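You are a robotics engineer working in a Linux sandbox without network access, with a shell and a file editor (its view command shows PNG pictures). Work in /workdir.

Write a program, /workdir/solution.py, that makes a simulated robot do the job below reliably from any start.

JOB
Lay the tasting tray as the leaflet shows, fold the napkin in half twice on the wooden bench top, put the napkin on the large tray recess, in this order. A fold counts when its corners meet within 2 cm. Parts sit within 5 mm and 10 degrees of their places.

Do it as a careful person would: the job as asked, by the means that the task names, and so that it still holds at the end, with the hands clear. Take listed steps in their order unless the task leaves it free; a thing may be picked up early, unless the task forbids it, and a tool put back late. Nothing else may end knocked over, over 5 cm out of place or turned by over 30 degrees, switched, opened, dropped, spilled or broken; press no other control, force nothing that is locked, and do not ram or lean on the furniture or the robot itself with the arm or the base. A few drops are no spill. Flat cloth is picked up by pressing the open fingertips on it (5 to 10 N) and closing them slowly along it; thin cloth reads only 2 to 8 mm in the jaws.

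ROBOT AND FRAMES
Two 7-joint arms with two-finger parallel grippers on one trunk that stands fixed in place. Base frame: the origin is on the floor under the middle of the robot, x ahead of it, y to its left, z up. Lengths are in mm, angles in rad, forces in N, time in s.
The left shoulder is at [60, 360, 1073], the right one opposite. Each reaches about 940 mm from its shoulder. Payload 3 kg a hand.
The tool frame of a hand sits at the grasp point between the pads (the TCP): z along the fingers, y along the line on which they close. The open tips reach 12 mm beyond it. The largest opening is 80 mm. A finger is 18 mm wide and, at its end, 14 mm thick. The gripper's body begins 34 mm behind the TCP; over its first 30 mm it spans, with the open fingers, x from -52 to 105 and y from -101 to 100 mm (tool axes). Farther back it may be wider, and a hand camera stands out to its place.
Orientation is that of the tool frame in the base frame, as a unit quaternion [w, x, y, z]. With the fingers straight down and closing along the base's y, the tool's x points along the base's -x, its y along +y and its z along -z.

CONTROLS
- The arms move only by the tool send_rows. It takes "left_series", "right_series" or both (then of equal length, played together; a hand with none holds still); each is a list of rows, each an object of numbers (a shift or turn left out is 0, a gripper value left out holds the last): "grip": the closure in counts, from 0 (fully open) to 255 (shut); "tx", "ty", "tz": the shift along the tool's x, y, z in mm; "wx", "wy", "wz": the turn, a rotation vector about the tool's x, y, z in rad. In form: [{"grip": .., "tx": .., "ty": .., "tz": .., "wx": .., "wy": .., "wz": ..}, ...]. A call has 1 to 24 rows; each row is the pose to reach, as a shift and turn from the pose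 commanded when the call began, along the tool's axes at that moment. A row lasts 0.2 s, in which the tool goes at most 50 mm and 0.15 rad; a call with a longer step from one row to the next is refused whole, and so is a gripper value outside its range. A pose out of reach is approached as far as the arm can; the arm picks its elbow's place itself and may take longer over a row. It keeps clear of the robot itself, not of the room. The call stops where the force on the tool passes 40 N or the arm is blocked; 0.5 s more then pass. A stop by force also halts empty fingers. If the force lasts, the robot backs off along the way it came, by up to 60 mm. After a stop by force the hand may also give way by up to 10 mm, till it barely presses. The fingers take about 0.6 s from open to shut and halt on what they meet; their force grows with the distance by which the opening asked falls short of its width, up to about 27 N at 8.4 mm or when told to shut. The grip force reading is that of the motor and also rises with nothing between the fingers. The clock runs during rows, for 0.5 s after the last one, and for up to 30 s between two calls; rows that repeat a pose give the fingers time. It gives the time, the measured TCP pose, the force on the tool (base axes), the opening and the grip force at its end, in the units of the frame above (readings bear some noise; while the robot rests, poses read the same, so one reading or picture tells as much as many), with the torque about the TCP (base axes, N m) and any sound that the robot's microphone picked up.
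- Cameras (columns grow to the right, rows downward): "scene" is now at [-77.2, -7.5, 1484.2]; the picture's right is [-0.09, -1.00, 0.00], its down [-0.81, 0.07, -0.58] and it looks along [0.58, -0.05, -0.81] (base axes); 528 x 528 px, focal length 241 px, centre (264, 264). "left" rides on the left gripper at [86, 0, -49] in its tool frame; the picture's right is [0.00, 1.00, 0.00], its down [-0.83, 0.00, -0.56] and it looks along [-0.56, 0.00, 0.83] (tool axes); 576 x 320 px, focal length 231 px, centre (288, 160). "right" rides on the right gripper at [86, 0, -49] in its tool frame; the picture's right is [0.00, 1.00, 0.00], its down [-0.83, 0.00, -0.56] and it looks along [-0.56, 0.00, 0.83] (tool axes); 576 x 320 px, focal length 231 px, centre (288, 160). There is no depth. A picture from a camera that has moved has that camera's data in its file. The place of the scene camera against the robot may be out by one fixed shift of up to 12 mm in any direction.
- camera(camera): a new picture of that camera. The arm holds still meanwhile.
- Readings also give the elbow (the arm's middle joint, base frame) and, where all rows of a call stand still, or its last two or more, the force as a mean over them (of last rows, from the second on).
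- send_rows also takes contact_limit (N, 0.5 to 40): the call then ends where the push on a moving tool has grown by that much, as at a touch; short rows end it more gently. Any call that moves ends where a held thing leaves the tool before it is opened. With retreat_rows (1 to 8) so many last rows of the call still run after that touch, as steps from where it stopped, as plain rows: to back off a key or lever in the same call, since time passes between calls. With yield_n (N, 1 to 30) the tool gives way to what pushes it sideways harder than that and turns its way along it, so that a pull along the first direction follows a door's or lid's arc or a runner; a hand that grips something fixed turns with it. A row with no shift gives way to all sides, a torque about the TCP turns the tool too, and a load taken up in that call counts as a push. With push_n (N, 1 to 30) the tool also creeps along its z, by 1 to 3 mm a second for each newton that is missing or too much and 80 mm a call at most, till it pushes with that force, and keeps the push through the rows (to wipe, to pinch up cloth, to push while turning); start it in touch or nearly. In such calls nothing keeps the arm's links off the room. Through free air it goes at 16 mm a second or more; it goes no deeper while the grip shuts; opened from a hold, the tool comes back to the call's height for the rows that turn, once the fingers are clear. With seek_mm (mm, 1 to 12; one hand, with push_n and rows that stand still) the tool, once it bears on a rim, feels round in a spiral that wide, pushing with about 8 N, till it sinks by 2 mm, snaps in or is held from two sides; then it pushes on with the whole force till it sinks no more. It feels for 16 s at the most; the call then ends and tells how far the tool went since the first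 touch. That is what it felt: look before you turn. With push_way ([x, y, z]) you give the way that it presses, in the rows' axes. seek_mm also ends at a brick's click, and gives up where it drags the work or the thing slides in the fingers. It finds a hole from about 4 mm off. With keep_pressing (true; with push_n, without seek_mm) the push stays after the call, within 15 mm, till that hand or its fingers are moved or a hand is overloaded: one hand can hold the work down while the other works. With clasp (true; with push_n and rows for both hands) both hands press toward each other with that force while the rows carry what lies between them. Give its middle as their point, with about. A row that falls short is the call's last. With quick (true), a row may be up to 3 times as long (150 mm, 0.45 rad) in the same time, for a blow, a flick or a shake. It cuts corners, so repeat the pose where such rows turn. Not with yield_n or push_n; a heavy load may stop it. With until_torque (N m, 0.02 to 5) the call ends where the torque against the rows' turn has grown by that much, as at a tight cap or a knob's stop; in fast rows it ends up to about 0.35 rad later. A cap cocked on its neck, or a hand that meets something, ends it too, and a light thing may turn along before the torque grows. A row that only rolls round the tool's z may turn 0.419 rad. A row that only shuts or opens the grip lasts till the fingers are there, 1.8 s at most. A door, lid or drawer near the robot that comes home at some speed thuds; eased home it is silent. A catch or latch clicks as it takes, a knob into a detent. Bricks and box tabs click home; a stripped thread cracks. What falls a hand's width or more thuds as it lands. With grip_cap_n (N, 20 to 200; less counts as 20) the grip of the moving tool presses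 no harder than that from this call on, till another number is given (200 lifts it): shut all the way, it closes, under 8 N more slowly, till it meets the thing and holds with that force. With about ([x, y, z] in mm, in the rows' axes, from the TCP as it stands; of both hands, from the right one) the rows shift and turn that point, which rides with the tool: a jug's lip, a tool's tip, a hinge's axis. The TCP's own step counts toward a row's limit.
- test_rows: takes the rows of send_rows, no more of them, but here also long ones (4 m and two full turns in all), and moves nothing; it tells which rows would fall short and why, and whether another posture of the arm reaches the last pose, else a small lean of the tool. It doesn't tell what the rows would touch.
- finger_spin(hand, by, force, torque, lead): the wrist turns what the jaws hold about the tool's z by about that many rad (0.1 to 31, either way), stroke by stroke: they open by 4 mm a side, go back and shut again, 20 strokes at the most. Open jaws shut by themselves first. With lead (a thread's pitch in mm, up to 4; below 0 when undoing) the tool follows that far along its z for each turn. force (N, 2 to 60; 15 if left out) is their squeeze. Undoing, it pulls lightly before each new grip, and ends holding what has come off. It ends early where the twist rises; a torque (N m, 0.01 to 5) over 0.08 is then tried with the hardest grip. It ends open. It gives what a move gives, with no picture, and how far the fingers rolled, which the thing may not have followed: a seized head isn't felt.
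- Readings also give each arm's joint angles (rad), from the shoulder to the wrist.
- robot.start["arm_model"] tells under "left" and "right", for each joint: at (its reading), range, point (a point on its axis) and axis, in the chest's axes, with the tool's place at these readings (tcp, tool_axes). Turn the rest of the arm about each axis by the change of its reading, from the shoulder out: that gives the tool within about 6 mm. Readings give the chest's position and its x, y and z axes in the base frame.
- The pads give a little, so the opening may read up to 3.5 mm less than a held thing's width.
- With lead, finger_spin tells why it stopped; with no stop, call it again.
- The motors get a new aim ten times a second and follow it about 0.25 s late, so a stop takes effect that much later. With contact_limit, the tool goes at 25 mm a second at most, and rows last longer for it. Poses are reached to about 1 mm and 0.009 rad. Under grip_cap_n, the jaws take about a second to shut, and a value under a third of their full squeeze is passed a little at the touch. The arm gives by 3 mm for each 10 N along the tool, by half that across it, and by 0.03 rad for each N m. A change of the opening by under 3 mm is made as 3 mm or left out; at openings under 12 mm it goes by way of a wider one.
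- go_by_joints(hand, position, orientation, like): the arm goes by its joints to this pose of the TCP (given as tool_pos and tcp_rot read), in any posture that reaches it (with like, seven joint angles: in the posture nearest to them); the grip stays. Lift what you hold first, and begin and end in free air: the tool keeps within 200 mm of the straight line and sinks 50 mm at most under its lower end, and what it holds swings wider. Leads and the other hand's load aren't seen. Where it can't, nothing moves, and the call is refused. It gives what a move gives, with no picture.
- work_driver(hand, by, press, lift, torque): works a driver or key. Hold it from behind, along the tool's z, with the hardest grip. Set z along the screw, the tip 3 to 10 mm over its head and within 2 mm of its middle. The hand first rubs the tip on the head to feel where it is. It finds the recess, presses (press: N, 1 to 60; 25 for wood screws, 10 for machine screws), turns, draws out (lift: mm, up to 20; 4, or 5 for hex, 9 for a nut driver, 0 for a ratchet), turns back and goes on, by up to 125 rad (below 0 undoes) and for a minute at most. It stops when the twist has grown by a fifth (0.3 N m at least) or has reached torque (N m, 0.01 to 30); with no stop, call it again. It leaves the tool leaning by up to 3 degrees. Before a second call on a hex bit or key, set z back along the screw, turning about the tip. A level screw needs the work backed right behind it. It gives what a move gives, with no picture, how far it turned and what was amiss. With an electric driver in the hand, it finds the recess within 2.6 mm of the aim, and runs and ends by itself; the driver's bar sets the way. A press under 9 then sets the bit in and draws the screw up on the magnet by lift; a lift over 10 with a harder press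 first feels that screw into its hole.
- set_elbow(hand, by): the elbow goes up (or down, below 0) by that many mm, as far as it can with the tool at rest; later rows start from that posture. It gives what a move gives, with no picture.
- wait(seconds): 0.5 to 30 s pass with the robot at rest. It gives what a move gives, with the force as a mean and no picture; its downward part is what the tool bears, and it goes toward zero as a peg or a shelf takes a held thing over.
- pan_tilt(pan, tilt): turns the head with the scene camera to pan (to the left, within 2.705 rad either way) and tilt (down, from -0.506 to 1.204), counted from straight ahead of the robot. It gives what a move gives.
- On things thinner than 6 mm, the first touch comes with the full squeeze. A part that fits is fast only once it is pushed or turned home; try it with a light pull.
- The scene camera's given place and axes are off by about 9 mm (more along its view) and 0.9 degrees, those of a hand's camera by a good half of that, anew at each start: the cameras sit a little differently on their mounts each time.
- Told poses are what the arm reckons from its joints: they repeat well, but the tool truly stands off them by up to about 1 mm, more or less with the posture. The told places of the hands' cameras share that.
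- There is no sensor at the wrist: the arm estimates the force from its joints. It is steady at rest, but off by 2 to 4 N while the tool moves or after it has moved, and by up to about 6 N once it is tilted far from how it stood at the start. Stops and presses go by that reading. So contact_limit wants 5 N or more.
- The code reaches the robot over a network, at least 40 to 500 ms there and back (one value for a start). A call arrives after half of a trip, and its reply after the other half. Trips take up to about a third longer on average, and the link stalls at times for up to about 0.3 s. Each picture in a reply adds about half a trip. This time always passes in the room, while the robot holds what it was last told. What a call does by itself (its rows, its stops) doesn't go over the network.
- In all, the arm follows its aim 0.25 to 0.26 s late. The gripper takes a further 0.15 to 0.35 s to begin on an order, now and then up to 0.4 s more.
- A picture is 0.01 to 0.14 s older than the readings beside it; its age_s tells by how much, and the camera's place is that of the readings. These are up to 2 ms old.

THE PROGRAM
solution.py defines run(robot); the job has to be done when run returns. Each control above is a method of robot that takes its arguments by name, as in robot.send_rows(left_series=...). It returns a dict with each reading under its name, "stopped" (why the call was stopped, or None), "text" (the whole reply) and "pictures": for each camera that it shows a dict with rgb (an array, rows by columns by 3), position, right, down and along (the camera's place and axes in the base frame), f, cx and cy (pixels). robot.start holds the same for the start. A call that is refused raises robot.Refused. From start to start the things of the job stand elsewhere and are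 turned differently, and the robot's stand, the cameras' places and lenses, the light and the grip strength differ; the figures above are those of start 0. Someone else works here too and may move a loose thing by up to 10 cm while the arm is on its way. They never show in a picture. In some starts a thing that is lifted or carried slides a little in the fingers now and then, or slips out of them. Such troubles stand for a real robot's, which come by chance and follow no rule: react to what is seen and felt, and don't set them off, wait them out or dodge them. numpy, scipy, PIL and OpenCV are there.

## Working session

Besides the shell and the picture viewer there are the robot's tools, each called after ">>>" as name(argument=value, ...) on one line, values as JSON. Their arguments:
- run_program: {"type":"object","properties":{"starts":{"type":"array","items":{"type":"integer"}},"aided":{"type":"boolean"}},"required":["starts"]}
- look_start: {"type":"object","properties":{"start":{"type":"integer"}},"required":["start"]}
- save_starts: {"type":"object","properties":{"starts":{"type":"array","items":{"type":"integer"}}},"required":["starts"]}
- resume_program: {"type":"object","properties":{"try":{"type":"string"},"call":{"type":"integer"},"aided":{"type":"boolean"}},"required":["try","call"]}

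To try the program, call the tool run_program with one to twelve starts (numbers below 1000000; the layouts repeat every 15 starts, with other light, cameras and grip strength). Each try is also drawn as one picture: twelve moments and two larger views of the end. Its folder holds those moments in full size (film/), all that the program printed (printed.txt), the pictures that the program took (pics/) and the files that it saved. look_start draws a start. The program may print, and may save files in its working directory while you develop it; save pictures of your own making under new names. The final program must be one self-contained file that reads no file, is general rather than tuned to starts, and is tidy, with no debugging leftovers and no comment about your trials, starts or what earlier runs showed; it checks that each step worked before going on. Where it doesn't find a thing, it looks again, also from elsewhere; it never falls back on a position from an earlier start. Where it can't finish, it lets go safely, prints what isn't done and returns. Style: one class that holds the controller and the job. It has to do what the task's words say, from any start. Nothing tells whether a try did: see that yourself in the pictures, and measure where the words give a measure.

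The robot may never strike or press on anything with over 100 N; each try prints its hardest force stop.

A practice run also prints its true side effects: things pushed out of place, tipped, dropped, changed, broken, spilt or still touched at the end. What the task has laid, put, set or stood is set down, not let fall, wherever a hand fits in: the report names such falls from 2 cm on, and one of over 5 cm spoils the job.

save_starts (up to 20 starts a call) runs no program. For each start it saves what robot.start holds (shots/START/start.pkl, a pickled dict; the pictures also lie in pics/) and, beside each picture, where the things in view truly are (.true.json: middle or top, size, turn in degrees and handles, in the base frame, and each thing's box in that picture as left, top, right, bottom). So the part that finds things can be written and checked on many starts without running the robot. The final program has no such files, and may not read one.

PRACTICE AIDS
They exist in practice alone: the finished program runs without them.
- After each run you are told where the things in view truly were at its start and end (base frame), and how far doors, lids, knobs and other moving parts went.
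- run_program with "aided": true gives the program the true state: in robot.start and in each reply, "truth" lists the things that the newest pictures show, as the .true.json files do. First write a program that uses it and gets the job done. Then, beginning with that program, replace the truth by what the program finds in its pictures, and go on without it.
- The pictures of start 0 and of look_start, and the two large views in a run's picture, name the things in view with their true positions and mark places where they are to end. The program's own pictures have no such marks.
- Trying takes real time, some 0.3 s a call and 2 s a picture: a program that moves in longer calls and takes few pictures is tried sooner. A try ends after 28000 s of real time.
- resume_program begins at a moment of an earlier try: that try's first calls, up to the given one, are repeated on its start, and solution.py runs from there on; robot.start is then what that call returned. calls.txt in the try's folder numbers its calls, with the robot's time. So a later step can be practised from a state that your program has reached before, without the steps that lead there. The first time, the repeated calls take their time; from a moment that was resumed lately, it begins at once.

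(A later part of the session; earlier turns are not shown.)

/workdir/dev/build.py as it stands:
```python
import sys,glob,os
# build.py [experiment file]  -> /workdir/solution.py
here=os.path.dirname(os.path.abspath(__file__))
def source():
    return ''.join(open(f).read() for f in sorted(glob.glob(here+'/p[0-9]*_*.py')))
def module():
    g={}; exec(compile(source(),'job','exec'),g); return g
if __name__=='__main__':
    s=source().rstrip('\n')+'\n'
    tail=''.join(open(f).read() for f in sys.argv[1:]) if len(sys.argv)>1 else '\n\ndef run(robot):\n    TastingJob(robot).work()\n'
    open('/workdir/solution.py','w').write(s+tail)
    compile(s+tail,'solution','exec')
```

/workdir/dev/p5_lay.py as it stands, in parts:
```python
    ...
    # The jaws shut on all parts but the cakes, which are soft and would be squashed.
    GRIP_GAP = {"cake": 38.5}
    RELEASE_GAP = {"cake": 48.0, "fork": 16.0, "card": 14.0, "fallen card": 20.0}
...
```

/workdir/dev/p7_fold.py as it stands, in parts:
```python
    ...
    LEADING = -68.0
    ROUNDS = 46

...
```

>>> run_program(starts=[66,8,48,27,67,1,3,5], aided=true)

```text
start 66: the program ran to its end; ended at 309 s after 218 calls; force stops 0; side effects: none; picture: runs/073_start66/film.png
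truly, at the start (base frame, mm): tasting tray middle [818.0, -194.0, 747.0], turned -90.0 degrees; flavour card middle [628.0, 164.0, 773.0], turned -91.0 degrees; iced petit four middle [685.0, 113.0, 757.0], turned -142.0 degrees; iced petit four middle [586.0, -43.0, 762.0], turned -171.0 degrees; iced petit four middle [621.0, -229.0, 763.0], turned -170.0 degrees; iced petit four middle [681.0, 244.0, 757.0], turned 95.0 degrees; cake fork middle [586.0, -365.0, 746.0], turned -161.0 degrees; cake fork middle [663.0, -347.0, 746.0], turned -3.0 degrees; napkin middle [826.0, 265.0, 759.0], its own corners [[808.0, 359.0, 741.0], [784.0, 275.0, 741.0], [862.0, 129.0, 741.0], [912.0, 313.0, 741.0]], 25% lying open; wooden bench top top [874.0, 370.0, 740.0], turned -90.0 degrees; large tray recess top [818.0, -92.0, 749.0], turned -90.0 degrees; sample plate middle [634.0, -106.0, 743.0], turned -86.0 degrees; clothes peg middle [642.0, 395.0, 748.0], turned -10.0 degrees
truly, at the end (base frame, mm): tasting tray middle [818.0, -194.0, 747.0], turned -90.0 degrees; flavour card middle [628.0, 164.0, 773.0], turned -91.0 degrees; iced petit four middle [685.0, 113.0, 757.0], turned -142.0 degrees; iced petit four middle [579.0, -43.0, 761.0], turned -172.0 degrees; iced petit four middle [621.0, -229.0, 763.0], turned -170.0 degrees; iced petit four middle [681.0, 244.0, 757.0], turned 95.0 degrees; cake fork middle [586.0, -365.0, 746.0], turned -161.0 degrees; cake fork middle [663.0, -347.0, 746.0], turned -3.0 degrees; napkin middle [826.0, 265.0, 759.0], its own corners [[808.0, 359.0, 741.0], [784.0, 275.0, 741.0], [862.0, 129.0, 741.0], [912.0, 313.0, 741.0]], 25% lying open; wooden bench top top [874.0, 370.0, 740.0], turned -90.0 degrees; large tray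 recess top [818.0, -92.0, 749.0], turned -90.0 degrees; sample plate middle [634.0, -106.0, 743.0], turned -86.0 degrees; clothes peg middle [642.0, 395.0, 748.0], turned -10.0 degrees

start 8: the program ran to its end; ended at 341 s after 187 calls; force stops 0; side effects: none; picture: runs/073_start8/film.png
truly, at the start (base frame, mm): tasting tray middle [808.0, -216.0, 747.0], turned -89.0 degrees; flavour card middle [621.0, 129.0, 773.0], turned -114.0 degrees; iced petit four middle [597.0, 26.0, 763.0], turned -76.0 degrees; iced petit four middle [692.0, 211.0, 758.0], turned -57.0 degrees; iced petit four middle [608.0, -232.0, 763.0], turned 130.0 degrees; iced petit four middle [617.0, -125.0, 763.0], turned -164.0 degrees; cake fork middle [601.0, -367.0, 746.0], turned 8.0 degrees; cake fork middle [655.0, -343.0, 746.0], turned -1.0 degrees; napkin middle [818.0, 253.0, 755.0], its own corners [[824.0, 341.0, 742.0], [795.0, 259.0, 741.0], [839.0, 111.0, 742.0], [912.0, 281.0, 741.0]], 26% lying open; wooden bench top top [874.0, 370.0, 740.0], turned -90.0 degrees; large tray recess top [806.0, -114.0, 749.0], turned -89.0 degrees; clothes peg middle [642.0, 395.0, 748.0], turned -10.0 degrees; sample plate middle [624.0, -100.0, 743.0], turned -87.0 degrees
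truly, at the end (base frame, mm): tasting tray middle [808.0, -216.0, 747.0], turned -89.0 degrees; flavour card middle [621.0, 129.0, 773.0], turned -114.0 degrees; iced petit four middle [820.0, -260.0, 766.0], turned 1.0 degrees; iced petit four middle [692.0, 211.0, 758.0], turned -57.0 degrees; iced petit four middle [608.0, -232.0, 763.0], turned 130.0 degrees; iced petit four middle [617.0, -125.0, 763.0], turned -164.0 degrees; cake fork middle [601.0, -367.0, 746.0], turned 8.0 degrees; cake fork middle [655.0, -343.0, 746.0], turned -1.0 degrees; napkin middle [818.0, 253.0, 755.0], its own corners [[824.0, 341.0, 742.0], [795.0, 259.0, 741.0], [839.0, 111.0, 742.0], [912.0, 281.0, 741.0]], 26% lying open; wooden bench top top [874.0, 370.0, 740.0], turned -90.0 degrees; large tray recess top [806.0, -114.0, 749.0], turned -89.0 degrees; sample plate middle [624.0, -100.0, 743.0], turned -87.0 degrees; leaflet middle [1071.0, -86.0, 873.0], turned -87.0 degrees; clothes peg middle [642.0, 395.0, 748.0], turned -10.0 degrees
Trying again, as the lemon did not get to its place in the fingers.

start 48: the program ran to its end; ended at 306 s after 184 calls; force stops 0; side effects: none; picture: runs/073_start48/film.png
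truly, at the start (base frame, mm): tasting tray middle [814.0, -215.0, 747.0], turned -92.0 degrees; flavour card middle [618.0, 234.0, 773.0], turned -113.0 degrees; iced petit four middle [654.0, 50.0, 763.0], turned 81.0 degrees; iced petit four middle [741.0, 73.0, 758.0], turned 92.0 degrees; iced petit four middle [649.0, -227.0, 763.0], turned -15.0 degrees; iced petit four middle [580.0, -170.0, 761.0], turned -64.0 degrees; cake fork middle [614.0, -368.0, 746.0], turned 1.0 degrees; cake fork middle [648.0, -345.0, 746.0], turned 0.0 degrees; napkin middle [816.0, 236.0, 756.0], its own corners [[796.0, 327.0, 741.0], [765.0, 253.0, 741.0], [818.0, 108.0, 741.0], [924.0, 283.0, 741.0]], 36% lying open; wooden bench top top [874.0, 370.0, 740.0], turned -90.0 degrees; large tray recess top [818.0, -113.0, 749.0], turned -92.0 degrees; sample plate middle [634.0, -103.0, 743.0], turned -94.0 degrees; clothes peg middle [642.0, 395.0, 748.0], turned -10.0 degrees
truly, at the end (base frame, mm): tasting tray middle [814.0, -215.0, 747.0], turned -92.0 degrees; flavour card middle [618.0, 234.0, 773.0], turned -113.0 degrees; iced petit four middle [825.0, -258.0, 766.0], turned -2.0 degrees; iced petit four middle [823.0, -324.0, 767.0], turned 88.0 degrees; iced petit four middle [755.0, -257.0, 766.0], turned -92.0 degrees; iced petit four middle [580.0, -170.0, 761.0], turned -64.0 degrees; cake fork middle [614.0, -368.0, 746.0], turned 1.0 degrees; cake fork middle [648.0, -345.0, 746.0], turned 0.0 degrees; napkin middle [816.0, 236.0, 756.0], its own corners [[796.0, 327.0, 741.0], [765.0, 253.0, 741.0], [818.0, 108.0, 741.0], [924.0, 283.0, 741.0]], 36% lying open; wooden bench top top [874.0, 370.0, 740.0], turned -90.0 degrees; large tray recess top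 [818.0, -113.0, 749.0], turned -92.0 degrees; sample plate middle [634.0, -103.0, 743.0], turned -94.0 degrees; clothes peg middle [642.0, 395.0, 748.0], turned -10.0 degrees; leaflet middle [1067.0, -6.0, 873.0], turned -88.0 degrees
Trying again, as the lemon did not get to its place in the fingers.

start 27: the program ran to its end; ended at 307 s after 220 calls; force stops 0; side effects: none; picture: runs/073_start27/film.png
truly, at the start (base frame, mm): tasting tray middle [814.0, -221.0, 747.0], turned -87.0 degrees; flavour card middle [586.0, 122.0, 773.0], turned -93.0 degrees; iced petit four middle [596.0, -189.0, 763.0], turned 152.0 degrees; iced petit four middle [615.0, -117.0, 764.0], turned 109.0 degrees; iced petit four middle [638.0, -262.0, 763.0], turned -178.0 degrees; iced petit four middle [677.0, 73.0, 757.0], turned -145.0 degrees; cake fork middle [611.0, -383.0, 746.0], turned -3.0 degrees; cake fork middle [663.0, -387.0, 746.0], turned 3.0 degrees; napkin middle [821.0, 174.0, 753.0], its own corners [[807.0, 261.0, 742.0], [799.0, 169.0, 741.0], [849.0, 37.0, 741.0], [896.0, 237.0, 741.0]], 29% lying open; wooden bench top top [874.0, 320.0, 740.0], turned -90.0 degrees; large tray recess top [809.0, -119.0, 749.0], turned -87.0 degrees; clothes peg middle [642.0, 345.0, 748.0], turned -10.0 degrees; sample plate middle [613.0, -146.0, 743.0], turned -87.0 degrees
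truly, at the end (base frame, mm): tasting tray middle [814.0, -221.0, 747.0], turned -87.0 degrees; flavour card middle [586.0, 122.0, 773.0], turned -93.0 degrees; iced petit four middle [596.0, -189.0, 763.0], turned 149.0 degrees; iced petit four middle [615.0, -117.0, 764.0], turned 109.0 degrees; iced petit four middle [638.0, -262.0, 763.0], turned -178.0 degrees; iced petit four middle [677.0, 73.0, 757.0], turned -145.0 degrees; cake fork middle [663.0, -387.0, 746.0], turned 3.0 degrees; napkin middle [821.0, 174.0, 753.0], its own corners [[807.0, 261.0, 742.0], [799.0, 169.0, 741.0], [849.0, 37.0, 741.0], [896.0, 237.0, 741.0]], 29% lying open; wooden bench top top [874.0, 320.0, 740.0], turned -90.0 degrees; large tray recess top [809.0, -119.0, 749.0], turned -87.0 degrees; sample plate middle [613.0, -146.0, 743.0], turned -87.0 degrees; clothes peg middle [642.0, 345.0, 748.0], turned -10.0 degrees

start 67: the program ran to its end; ended at 304 s after 189 calls; force stops 0; side effects: none; picture: runs/073_start67/film.png
truly, at the start (base frame, mm): tasting tray middle [794.0, -166.0, 747.0], turned -90.0 degrees; flavour card middle [689.0, 221.0, 773.0], turned -78.0 degrees; iced petit four middle [616.0, -33.0, 763.0], turned -145.0 degrees; iced petit four middle [582.0, 67.0, 762.0], turned -64.0 degrees; iced petit four middle [627.0, -160.0, 763.0], turned -86.0 degrees; iced petit four middle [726.0, 132.0, 757.0], turned -85.0 degrees; cake fork middle [601.0, -288.0, 746.0], turned 2.0 degrees; cake fork middle [645.0, -303.0, 746.0], turned -1.0 degrees; napkin middle [819.0, 261.0, 756.0], its own corners [[786.0, 373.0, 741.0], [776.0, 286.0, 741.0], [840.0, 144.0, 741.0], [935.0, 329.0, 741.0]], 37% lying open; wooden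 bench top top [874.0, 420.0, 740.0], turned -90.0 degrees; large tray recess top [794.0, -64.0, 749.0], turned -90.0 degrees; sample plate middle [626.0, -44.0, 743.0], turned -89.0 degrees; clothes peg middle [642.0, 445.0, 748.0], turned -10.0 degrees
truly, at the end (base frame, mm): tasting tray middle [794.0, -166.0, 747.0], turned -90.0 degrees; flavour card middle [689.0, 221.0, 773.0], turned -78.0 degrees; iced petit four middle [615.0, -32.0, 763.0], turned -147.0 degrees; iced petit four middle [582.0, 67.0, 762.0], turned -64.0 degrees; iced petit four middle [627.0, -160.0, 763.0], turned -86.0 degrees; iced petit four middle [726.0, 132.0, 757.0], turned -85.0 degrees; cake fork middle [601.0, -288.0, 746.0], turned 2.0 degrees; cake fork middle [645.0, -303.0, 746.0], turned -1.0 degrees; napkin middle [819.0, 261.0, 756.0], its own corners [[786.0, 373.0, 741.0], [776.0, 286.0, 741.0], [840.0, 144.0, 741.0], [935.0, 329.0, 741.0]], 37% lying open; wooden bench top top [874.0, 420.0, 740.0], turned -90.0 degrees; large tray recess top [794.0, -64.0, 749.0], turned -90.0 degrees; sample plate middle [626.0, -44.0, 743.0], turned -89.0 degrees; clothes peg middle [642.0, 445.0, 748.0], turned -10.0 degrees; leaflet middle [1024.0, -72.0, 873.0], turned -91.0 degrees

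start 1: the program ran to its end; ended at 310 s after 171 calls; force stops 0; side effects: none; picture: runs/073_start1/film.png
truly, at the start (base frame, mm): tasting tray middle [841.0, -161.0, 747.0], turned -91.0 degrees; flavour card middle [689.0, 194.0, 773.0], turned -77.0 degrees; iced petit four middle [628.0, -146.0, 763.0], turned 91.0 degrees; iced petit four middle [603.0, 19.0, 761.0], turned -89.0 degrees; iced petit four middle [671.0, -231.0, 763.0], turned 85.0 degrees; iced petit four middle [628.0, -49.0, 763.0], turned 78.0 degrees; cake fork middle [594.0, -339.0, 746.0], turned 163.0 degrees; cake fork middle [692.0, -365.0, 746.0], turned 1.0 degrees; napkin middle [769.0, 231.0, 757.0], its own corners [[746.0, 321.0, 742.0], [732.0, 242.0, 749.0], [831.0, 117.0, 741.0], [781.0, 278.0, 761.0]], 25% lying open; wooden bench top top [874.0, 370.0, 740.0], turned -90.0 degrees; large tray recess top [843.0, -59.0, 749.0], turned -91.0 degrees; clothes peg middle [642.0, 395.0, 748.0], turned -10.0 degrees; sample plate middle [654.0, -90.0, 743.0], turned -91.0 degrees
truly, at the end (base frame, mm): tasting tray middle [841.0, -161.0, 747.0], turned -91.0 degrees; flavour card middle [689.0, 194.0, 773.0], turned -77.0 degrees; iced petit four middle [628.0, -146.0, 763.0], turned 91.0 degrees; iced petit four middle [601.0, 19.0, 761.0], turned -90.0 degrees; iced petit four middle [671.0, -231.0, 763.0], turned 85.0 degrees; iced petit four middle [628.0, -49.0, 763.0], turned 78.0 degrees; cake fork middle [594.0, -339.0, 746.0], turned 163.0 degrees; cake fork middle [692.0, -365.0, 746.0], turned 1.0 degrees; napkin middle [769.0, 231.0, 757.0], its own corners [[746.0, 321.0, 742.0], [732.0, 242.0, 749.0], [831.0, 117.0,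 741.0], [781.0, 278.0, 761.0]], 25% lying open; wooden bench top top [874.0, 370.0, 740.0], turned -90.0 degrees; large tray recess top [843.0, -59.0, 749.0], turned -91.0 degrees; sample plate middle [654.0, -90.0, 743.0], turned -91.0 degrees; clothes peg middle [642.0, 395.0, 748.0], turned -10.0 degrees

start 3: the program ran to its end; ended at 324 s after 194 calls; force stops 0; side effects: none; picture: runs/073_start3/film.png
truly, at the start (base frame, mm): tasting tray middle [815.0, -215.0, 747.0], turned -92.0 degrees; flavour card middle [618.0, 234.0, 773.0], turned -113.0 degrees; iced petit four middle [654.0, 51.0, 763.0], turned 81.0 degrees; iced petit four middle [741.0, 73.0, 758.0], turned 92.0 degrees; iced petit four middle [649.0, -227.0, 763.0], turned -15.0 degrees; iced petit four middle [580.0, -169.0, 761.0], turned -64.0 degrees; cake fork middle [615.0, -368.0, 746.0], turned 1.0 degrees; cake fork middle [648.0, -345.0, 746.0], turned 0.0 degrees; napkin middle [816.0, 236.0, 756.0], its own corners [[796.0, 327.0, 741.0], [765.0, 253.0, 741.0], [818.0, 109.0, 741.0], [924.0, 284.0, 741.0]], 36% lying open; wooden bench top top [874.0, 370.0, 740.0], turned -90.0 degrees; large tray recess top [818.0, -113.0, 749.0], turned -92.0 degrees; sample plate middle [634.0, -102.0, 743.0], turned -94.0 degrees; clothes peg middle [642.0, 395.0, 748.0], turned -10.0 degrees
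truly, at the end (base frame, mm): tasting tray middle [815.0, -215.0, 747.0], turned -92.0 degrees; flavour card middle [618.0, 234.0, 773.0], turned -113.0 degrees; iced petit four middle [826.0, -258.0, 766.0], turned -2.0 degrees; iced petit four middle [824.0, -324.0, 767.0], turned 88.0 degrees; iced petit four middle [755.0, -255.0, 766.0], turned -92.0 degrees; iced petit four middle [753.0, -321.0, 766.0], turned -92.0 degrees; cake fork middle [615.0, -368.0, 746.0], turned 1.0 degrees; cake fork middle [648.0, -345.0, 746.0], turned 0.0 degrees; napkin middle [816.0, 236.0, 756.0], its own corners [[796.0, 327.0, 741.0], [765.0, 253.0, 741.0], [818.0, 109.0, 741.0], [924.0, 284.0, 741.0]], 36% lying open; wooden bench top top [874.0, 370.0, 740.0], turned -90.0 degrees; large tray recess top [818.0, -113.0, 749.0], turned -92.0 degrees; sample plate middle [634.0, -102.0, 743.0], turned -94.0 degrees; clothes peg middle [642.0, 395.0, 748.0], turned -10.0 degrees; leaflet middle [1067.0, -5.0, 873.0], turned -88.0 degrees

start 5: the program ran to its end; ended at 327 s after 215 calls; force stops 0; side effects: none; picture: runs/073_start5/film.png
truly, at the start (base frame, mm): tasting tray middle [815.0, -287.0, 747.0], turned -87.0 degrees; flavour card middle [618.0, 69.0, 773.0], turned -102.0 degrees; iced petit four middle [654.0, -252.0, 763.0], turned 78.0 degrees; iced petit four middle [626.0, -328.0, 764.0], turned -173.0 degrees; iced petit four middle [673.0, 92.0, 757.0], turned 168.0 degrees; iced petit four middle [585.0, -136.0, 762.0], turned -9.0 degrees; cake fork middle [563.0, -325.0, 746.0], turned 177.0 degrees; cake fork middle [659.0, -440.0, 746.0], turned 4.0 degrees; napkin middle [812.0, 108.0, 758.0], its own corners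 [[796.0, 202.0, 742.0], [768.0, 112.0, 741.0], [843.0, -27.0, 741.0], [853.0, 147.0, 745.0]], 27% lying open; wooden bench top top [874.0, 270.0, 740.0], turned -90.0 degrees; large tray recess top [811.0, -185.0, 749.0], turned -87.0 degrees; clothes peg middle [642.0, 295.0, 748.0], turned -10.0 degrees
truly, at the end (base frame, mm): tasting tray middle [815.0, -287.0, 747.0], turned -87.0 degrees; flavour card middle [618.0, 69.0, 773.0], turned -102.0 degrees; iced petit four middle [656.0, -252.0, 763.0], turned 79.0 degrees; iced petit four middle [626.0, -328.0, 764.0], turned -173.0 degrees; iced petit four middle [673.0, 92.0, 757.0], turned 168.0 degrees; iced petit four middle [585.0, -136.0, 762.0], turned -9.0 degrees; cake fork middle [563.0, -325.0, 746.0], turned 177.0 degrees; cake fork middle [659.0, -440.0, 746.0], turned 4.0 degrees; napkin middle [812.0, 108.0, 758.0], its own corners [[796.0, 202.0, 742.0], [768.0, 112.0, 741.0], [843.0, -27.0, 741.0], [853.0, 147.0, 745.0]], 27% lying open; wooden bench top top [874.0, 270.0, 740.0], turned -90.0 degrees; large tray recess top [811.0, -185.0, 749.0], turned -87.0 degrees; sample plate middle [627.0, -195.0, 743.0], turned -90.0 degrees; leaflet middle [1057.0, -94.0, 873.0], turned -88.0 degrees; clothes peg middle [642.0, 295.0, 748.0], turned -10.0 degrees
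```

```bash
cd /workdir/runs; for d in 073_start*; do echo $d; grep "HOLD" $d/log.txt | awk '{printf "%s:%s/%s%s ", $3,$4,$5,($6=="True"?"":"!")}'; echo; done
```

```text
073_start1
40:41.6/4.4! 40:41.6/4.2! 40:41.6/4.4! 40:41.6/4.7! 40:41.6/3.8! 40:41.6/4.8! 40:41.9/4.1! 40:41.6/4.5! 
073_start27
40:41.5/3.0! 40:41.1/2.8! 40:41.1/2.4! 40:41.3/2.9! 40:41.3/2.9! 40:41.1/2.8! 40:41.3/2.4! 40:41.3/2.6! 
073_start3
40:41.3/4.0! 40:40.9/5.7 40:40.9/5.6 40:40.9/5.8 40:40.9/5.8 38:39.9/10.7 38:39.9/10.0 38:39.9/10.7 38:39.9/10.0 38:39.9/10.0 39:40.6/8.0 39:40.6/7.9 39:40.6/7.9 37:40.2/13.3 37:40.2/13.5 37:40.2/13.5 37:40.2/13.5 
073_start48
40:41.2/4.8! 40:41.2/4.6! 40:41.2/5.3 40:41.2/5.3 40:41.2/5.0! 38:40.3/10.3 38:40.3/10.1 38:40.3/10.1 39:40.3/6.0 39:40.3/6.6 39:40.3/6.3 39:40.3/6.5 39:40.3/6.5 37:39.8/15.2 37:39.8/16.0 37:39.8/16.0 
073_start5
40:41.4/3.2! 40:41.4/3.2! 40:41.4/3.6! 40:41.4/3.4! 40:41.4/3.8! 40:41.3/4.3! 40:41.3/3.9! 40:41.4/3.7! 40:41.4/3.9! 40:41.4/3.6! 
073_start66
40:41.2/3.0! 40:41.2/2.7! 40:41.2/2.7! 40:41.2/3.1! 40:41.2/2.6! 40:41.2/2.5! 40:41.2/2.7! 40:41.2/2.8! 40:41.2/2.9! 40:41.2/3.0! 
073_start67
40:41.2/3.8! 40:41.2/4.5! 40:41.2/4.1! 40:41.2/4.4! 40:41.2/4.1! 40:41.2/4.1! 40:41.2/4.6! 40:41.2/4.3! 40:41.2/4.2! 
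073_start8
40:41.2/4.5! 40:41.2/5.0! 40:41.2/4.7! 40:41.2/4.8! 40:41.2/5.1 40:41.2/4.4! 38:40.0/11.6 38:40.0/12.1 38:40.0/11.9 38:40.0/11.9 
```

```bash
cd /workdir/dev; sed -i 's/GRIP_GAP = {"cake": 38.5}/GRIP_GAP = {"cake": 37.0}/' p5_lay.py; grep -n GRIP_GAP p5_lay.py; grep -B4 -A3 "a hand was stopped" ../runs/072_start62/log.txt | cut -c1-330; tail -8 ../runs/072_start67/log.txt | cut -c1-160; sed -n '/def spread_napkin/,/^    def [a-z_]*(.*/p' p6_cloth.py p7_fold.py
```

```text
222:    GRIP_GAP = {"cake": 37.0}
351:        self.set_gap(hand, self.GRIP_GAP.get(part.kind, 0), grip_cap_n=20)
1224 stretch 283 -> 364 of 374
1226 SNAP hang 121,49,157 61,-186,355 37,-47,167 34,160,282
1248 corner [674.  95.] 4 open 88 blunt 3 True True c2@3
1248 MARK tips [ 123. -119.] open 88 c2 [-2 -2] z2 c0 [ 5 64] z4
1250 NOTE a hand was stopped on its way to the napkin
1266 MARK spread [185. -20.]
1276 touch [(np.float64(1.9), 1.0)]
1280 pinch l y-49 p0 gap 1.8 c0@51;
--
1348 STEP draw_tail right
1366 corner [680. 117.] 38 open 54 blunt 16 False False c3@37
1369 corner [678. 106.] 26 open 112 blunt 2 True True c3@47
1369 MARK tips [ 128. -108.] open 112 c3 [25 40] z6 c0 [117  34] z4
1371 NOTE a hand was stopped on its way to the napkin
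1387 MARK spread [ 195. -123.]
1397 touch [(np.float64(3.3), 0.9)]
1405 pinch l y58 p0 gap 8.6 c3@76;
1242 seated lemon True [ 0.6 -0.  -0. ] 0.83 err [-0.5 -0.   0.1] yaw -0 tilt 0/1
1242 seated raspberry True [-0.3  2.   1. ] 0.84 err [-0.6 -0.   0.1] yaw -0 tilt 0/2
1242 seated pistachio True [ 1.   0.6 -0.1] 0.72 err [-0.1 -0.1 -0. ] yaw -0 tilt 0/2
1242 seated chocolate True [-1.2  0.8  0.3] 0.82 err [-0.6 -0.   0.4] yaw -0 tilt 0/2
1242 seated card True [0.7 0.9 0.7] 0.67 err [-0.4 -0.4  1.1] yaw -0 tilt 0/0
1242 seated inner fork True [ 0.8 -0.  -0.9] 0.57 err [ 0.3  0.2 -0.6] yaw 0 tilt 0/0
1242 seated outer fork True [ 2.3 -0.6 -2.4] 0.57 err [ 0.7 -0.8 -1.4] yaw 2 tilt 0/2
1251 MARK final [-1. -0.  3.] [2 3 4 6 7 7]
    def spread_napkin(self, aim):
        """Opens the napkin and draws it over the bench's front edge, which smooths it, till it lies on the lane."""
        span = self.take_two_corners(aim)
        stances = (60, 15), (90, 25)
        self.along([(-65, 330)], span, stances, 10, step=18)
        self.call("wait", seconds=1.0)
        # The right hand has the deeper hold, so it keeps behind.
        self.along([(-65, 170), (80, 170), (185, 150), (245, 50)], span, stances, 10, -6)
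        self.shed(*self.HANDS)

    def put_napkin_down(self):
```

```bash
cd /workdir/dev; sed -n '478,574p' p7_fold.py; for s in 60 61 62 63 64 65 66 67 68 69 70 71; do tail -1 ../runs/071_start$s/calls.txt; done
```

```text
            "right", self.from_tray((x + 8, 30, 20)), self.facing(self.tray[3] - 80)) is not None), -30)
        self.lead(8, right=[(self.from_tray((x, y, 0)), height, self.tray[3] + turn) for x, y, height, turn in (
            (out / 2 - 60, 190, 42, -62), (out / 2 - 15, 120, 40, -65), (out, 30, 36, -80)) if y < max(start - 20, 40)])
        self.unpinch("right", 40, self.TRAY_BASE)

    def centre_napkin(self):
        """Slides the napkin to the middle of the recess and squares it up there.
        Returns how far apart its corners are seen to lie."""
        for _ in range(5):
            outline = self.square_at(self.seat_of_napkin(), "right", self.TRAY_BASE + 4)
            if not self.is_folded(outline, self.SIDE / 2):
                return np.inf
            square, goal = self.rectangle(outline), self.seat_of_napkin()
            askew = self.wrap(square.yaw - self.tray[3] + 20, 90) - 20
            # The creases stand higher than the open edges, which makes them seem farther out.
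            middle = square.middle + self.turn("z", self.tray[3] + askew)[:2, :2] @ [-3.0, 0.0]
            if np.linalg.norm(goal - middle) < 2.4 and abs(askew) < 5:
                way = self.tray[3] + askew + 135
                return np.inf if self.top_falls_short(outline, way) else self.notch(outline, way)
            near = -30 * self.level(self.tray[3])
            self.shove("right", middle + self.turn("z", askew)[:2, :2] @ near, self.tray[3] + askew / 2, goal + near, -askew,
                       self.TRAY_BASE)
        raise self.Trouble("the napkin is not in the middle of the recess")

    def seat_of_napkin(self):
        return self.from_tray((*self.HOLLOWS["napkin"][:2], 0))[:2]

    def is_folded(self, outline, long):
        shape = self.rectangle(outline)
        return -14 < shape.long - long < 22 and -14 < shape.short - self.SIDE / 2 < 18 and shape.fill > 0.85

    def is_neat_strip(self, outline, leeway):
        return self.is_folded(outline, self.SIDE) and (self.strip_flaws(outline) < np.array([14, 5, 16]) * leeway).all()

    def do_napkin(self):
        """Works the napkin on, step by step. Each step begins with a look at what the last one has left."""
        for hand in self.HANDS:
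            self.set_gap(hand, 80, grip_cap_n=200)
        self.survey_bench()
        state, turns, failures = "heap", 0, 0
        for count in range(self.ROUNDS):
            leeway = 1 + max(count - 6, 0) / 85
            try:
                outline = self.survey_napkin(160 if count else 215)
                if state in ("square", "turned") and self.is_folded(outline, self.SIDE / 2):
                    if state == "square":
                        outline, state = self.turn_square(outline), "turned"
                    self.carry_napkin(outline)
                    if self.centre_napkin() < 24 * leeway:
                        return
                    state = "heap"
                elif state == "strip" and self.is_neat_strip(outline, leeway):
                    state = "square" if self.second_fold(outline) < 18 * leeway else "heap"
                elif state == "smooth" and (holds := self.middle_holds(outline, leeway)):
                    self.first_fold(holds)
                    state = "strip"
                elif state != "heap" and turns < 5 and (holds := self.hem_holds(outline)):
                    self.turn_over(holds)
                    state, turns = "smooth", turns + 1
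                elif aim := self.rim_hold(outline):
                    state, turns = "heap", 0
                    self.spread_napkin(aim)
                    state = "spread"
                else:
                    state = "heap"
                    self.fetch_napkin(outline)
                failures = 0
            except self.setbacks as trouble:
                self.note(trouble)
                self.put_napkin_down()
                failures += 1
                state = state if failures < 2 else "heap"
        raise self.Trouble("the napkin could not be folded")

    # ------------------------------------------------------------------ the job

    def note(self, trouble):
        print(f"Trying again, as {trouble}.")

    def hands_clear(self):
        """Sets down whatever is still held and takes both hands away from the bench."""
        for hand in self.HANDS:
            if self.tray is not None and self.gap(hand) < 60:
                self.let_go(hand)
            self.park(hand)

    def work(self):
        steps = [("lay the tray", lambda: self.lay_tray(self.calibrate())),
                 ("fold the napkin and put it in the large recess", self.do_napkin),
                 ("see that the tray is still as it was laid", self.check_tray)]
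        try:
            while steps:
                steps[0][1]()
                steps.pop(0)
        except self.setbacks as trouble:
            print(f"Not done, as {trouble}: {'; '.join(name for name, _ in steps)}.")
        self.hands_clear()
542 1009.1 s go_by_joints
502 1134.6 s go_by_joints
507 1057.0 s go_by_joints
476 892.7 s go_by_joints
502 943.3 s go_by_joints
929 1888.8 s go_by_joints
657 1153.3 s go_by_joints
560 1126.1 s go_by_joints
530 1174.2 s go_by_joints
1402 2990.5 s go_by_joints
501 1055.0 s go_by_joints
1284 2870.0 s go_by_joints
```

```bash
cd /workdir/dev; sed -i 's/    ROUNDS = 46/    ROUNDS = 42/' p7_fold.py; python3 build.py; cp ../solution.py final_v2.py; diff final_v1.py final_v2.py; python3 -m py_compile ../solution.py && echo compiled; python3 -m pyflakes ../solution.py 2>&1 | head; grep -n -i "truth\|pickle\|open(\|debug\|start [0-9]\|trial" ../solution.py; grep -c "^class " ../solution.py; tail -5 ../solution.py
```

```text
1012a1013,1014
>     # The jaws shut on all parts but the cakes, which are soft and would be squashed.
>     GRIP_GAP = {"cake": 37.0}
1141c1143
<         self.set_gap(hand, 0, grip_cap_n=20)
---
>         self.set_gap(hand, self.GRIP_GAP.get(part.kind, 0), grip_cap_n=20)
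2209c2211
<     ROUNDS = 34
---
>     ROUNDS = 42
2220c2222,2243
<         return outline
---
>         return Record(**vars(outline), view=view, height=height)
> 
>     def top_falls_short(self, outline, way):
>         """Whether the top layer ends well inside the corner that points this way. The outline does not show that,
>         but the layer's edge does, as a faint step in brightness along a line."""
>         view, tip = outline.view, outline.points[np.argmax(outline.points @ self.level(way))]
>         grey = np.log(view.rgb.mean(-1) + 4)
>         cloth = cv2.erode((self.likeness(view, "napkin") > 0.5).astype(np.float32), np.ones((5, 5)))
>         for side in (1, -1):
>             insets, steps = [], []
>             for slant in np.tan(np.radians(np.arange(-16, 17, 2))):
>                 cells = self.grid((-43, 0), (0.1, 46), 1.0, 0.0) * [1, -side, 1]
>                 slanted = cells + slant * cells[..., 1:2] * [1, 0, 0]
>                 pixels = self.project(view, self.over_bench(tip, outline.height) + slanted @ self.turn("z", way - 45 * side).T)
>                 step = ndimage.correlate1d(self.sample(grey, pixels), [-0.4, 0.5, 1, 0, -1, -0.5, 0.4], axis=0)
>                 inside = ndimage.minimum_filter1d(self.sample(cloth, pixels) > 0.99, 7, axis=0, mode="constant")
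>                 rows = inside.sum(1) > 25
>                 insets += list(-cells[rows, 0, 0])
>                 steps += list((step * inside).sum(1)[rows] / np.sqrt(inside.sum(1)[rows]))
>             if steps and insets[np.argmax(steps)] >= 15 and max(steps) > 7 * np.median(np.abs(steps - np.median(steps))):
>                 return True
>         return False
2261c2284,2285
<                 return self.notch(outline, self.tray[3] + askew + 135)
---
>                 way = self.tray[3] + askew + 135
>                 return np.inf if self.top_falls_short(outline, way) else self.notch(outline, way)
2284c2308
<             leeway = 1 + max(count - 6, 0) / 55
---
>             leeway = 1 + max(count - 6, 0) / 85
compiled
python3.13: No module named pyflakes
1
        self.hands_clear()


def run(robot):
    TastingJob(robot).work()
```

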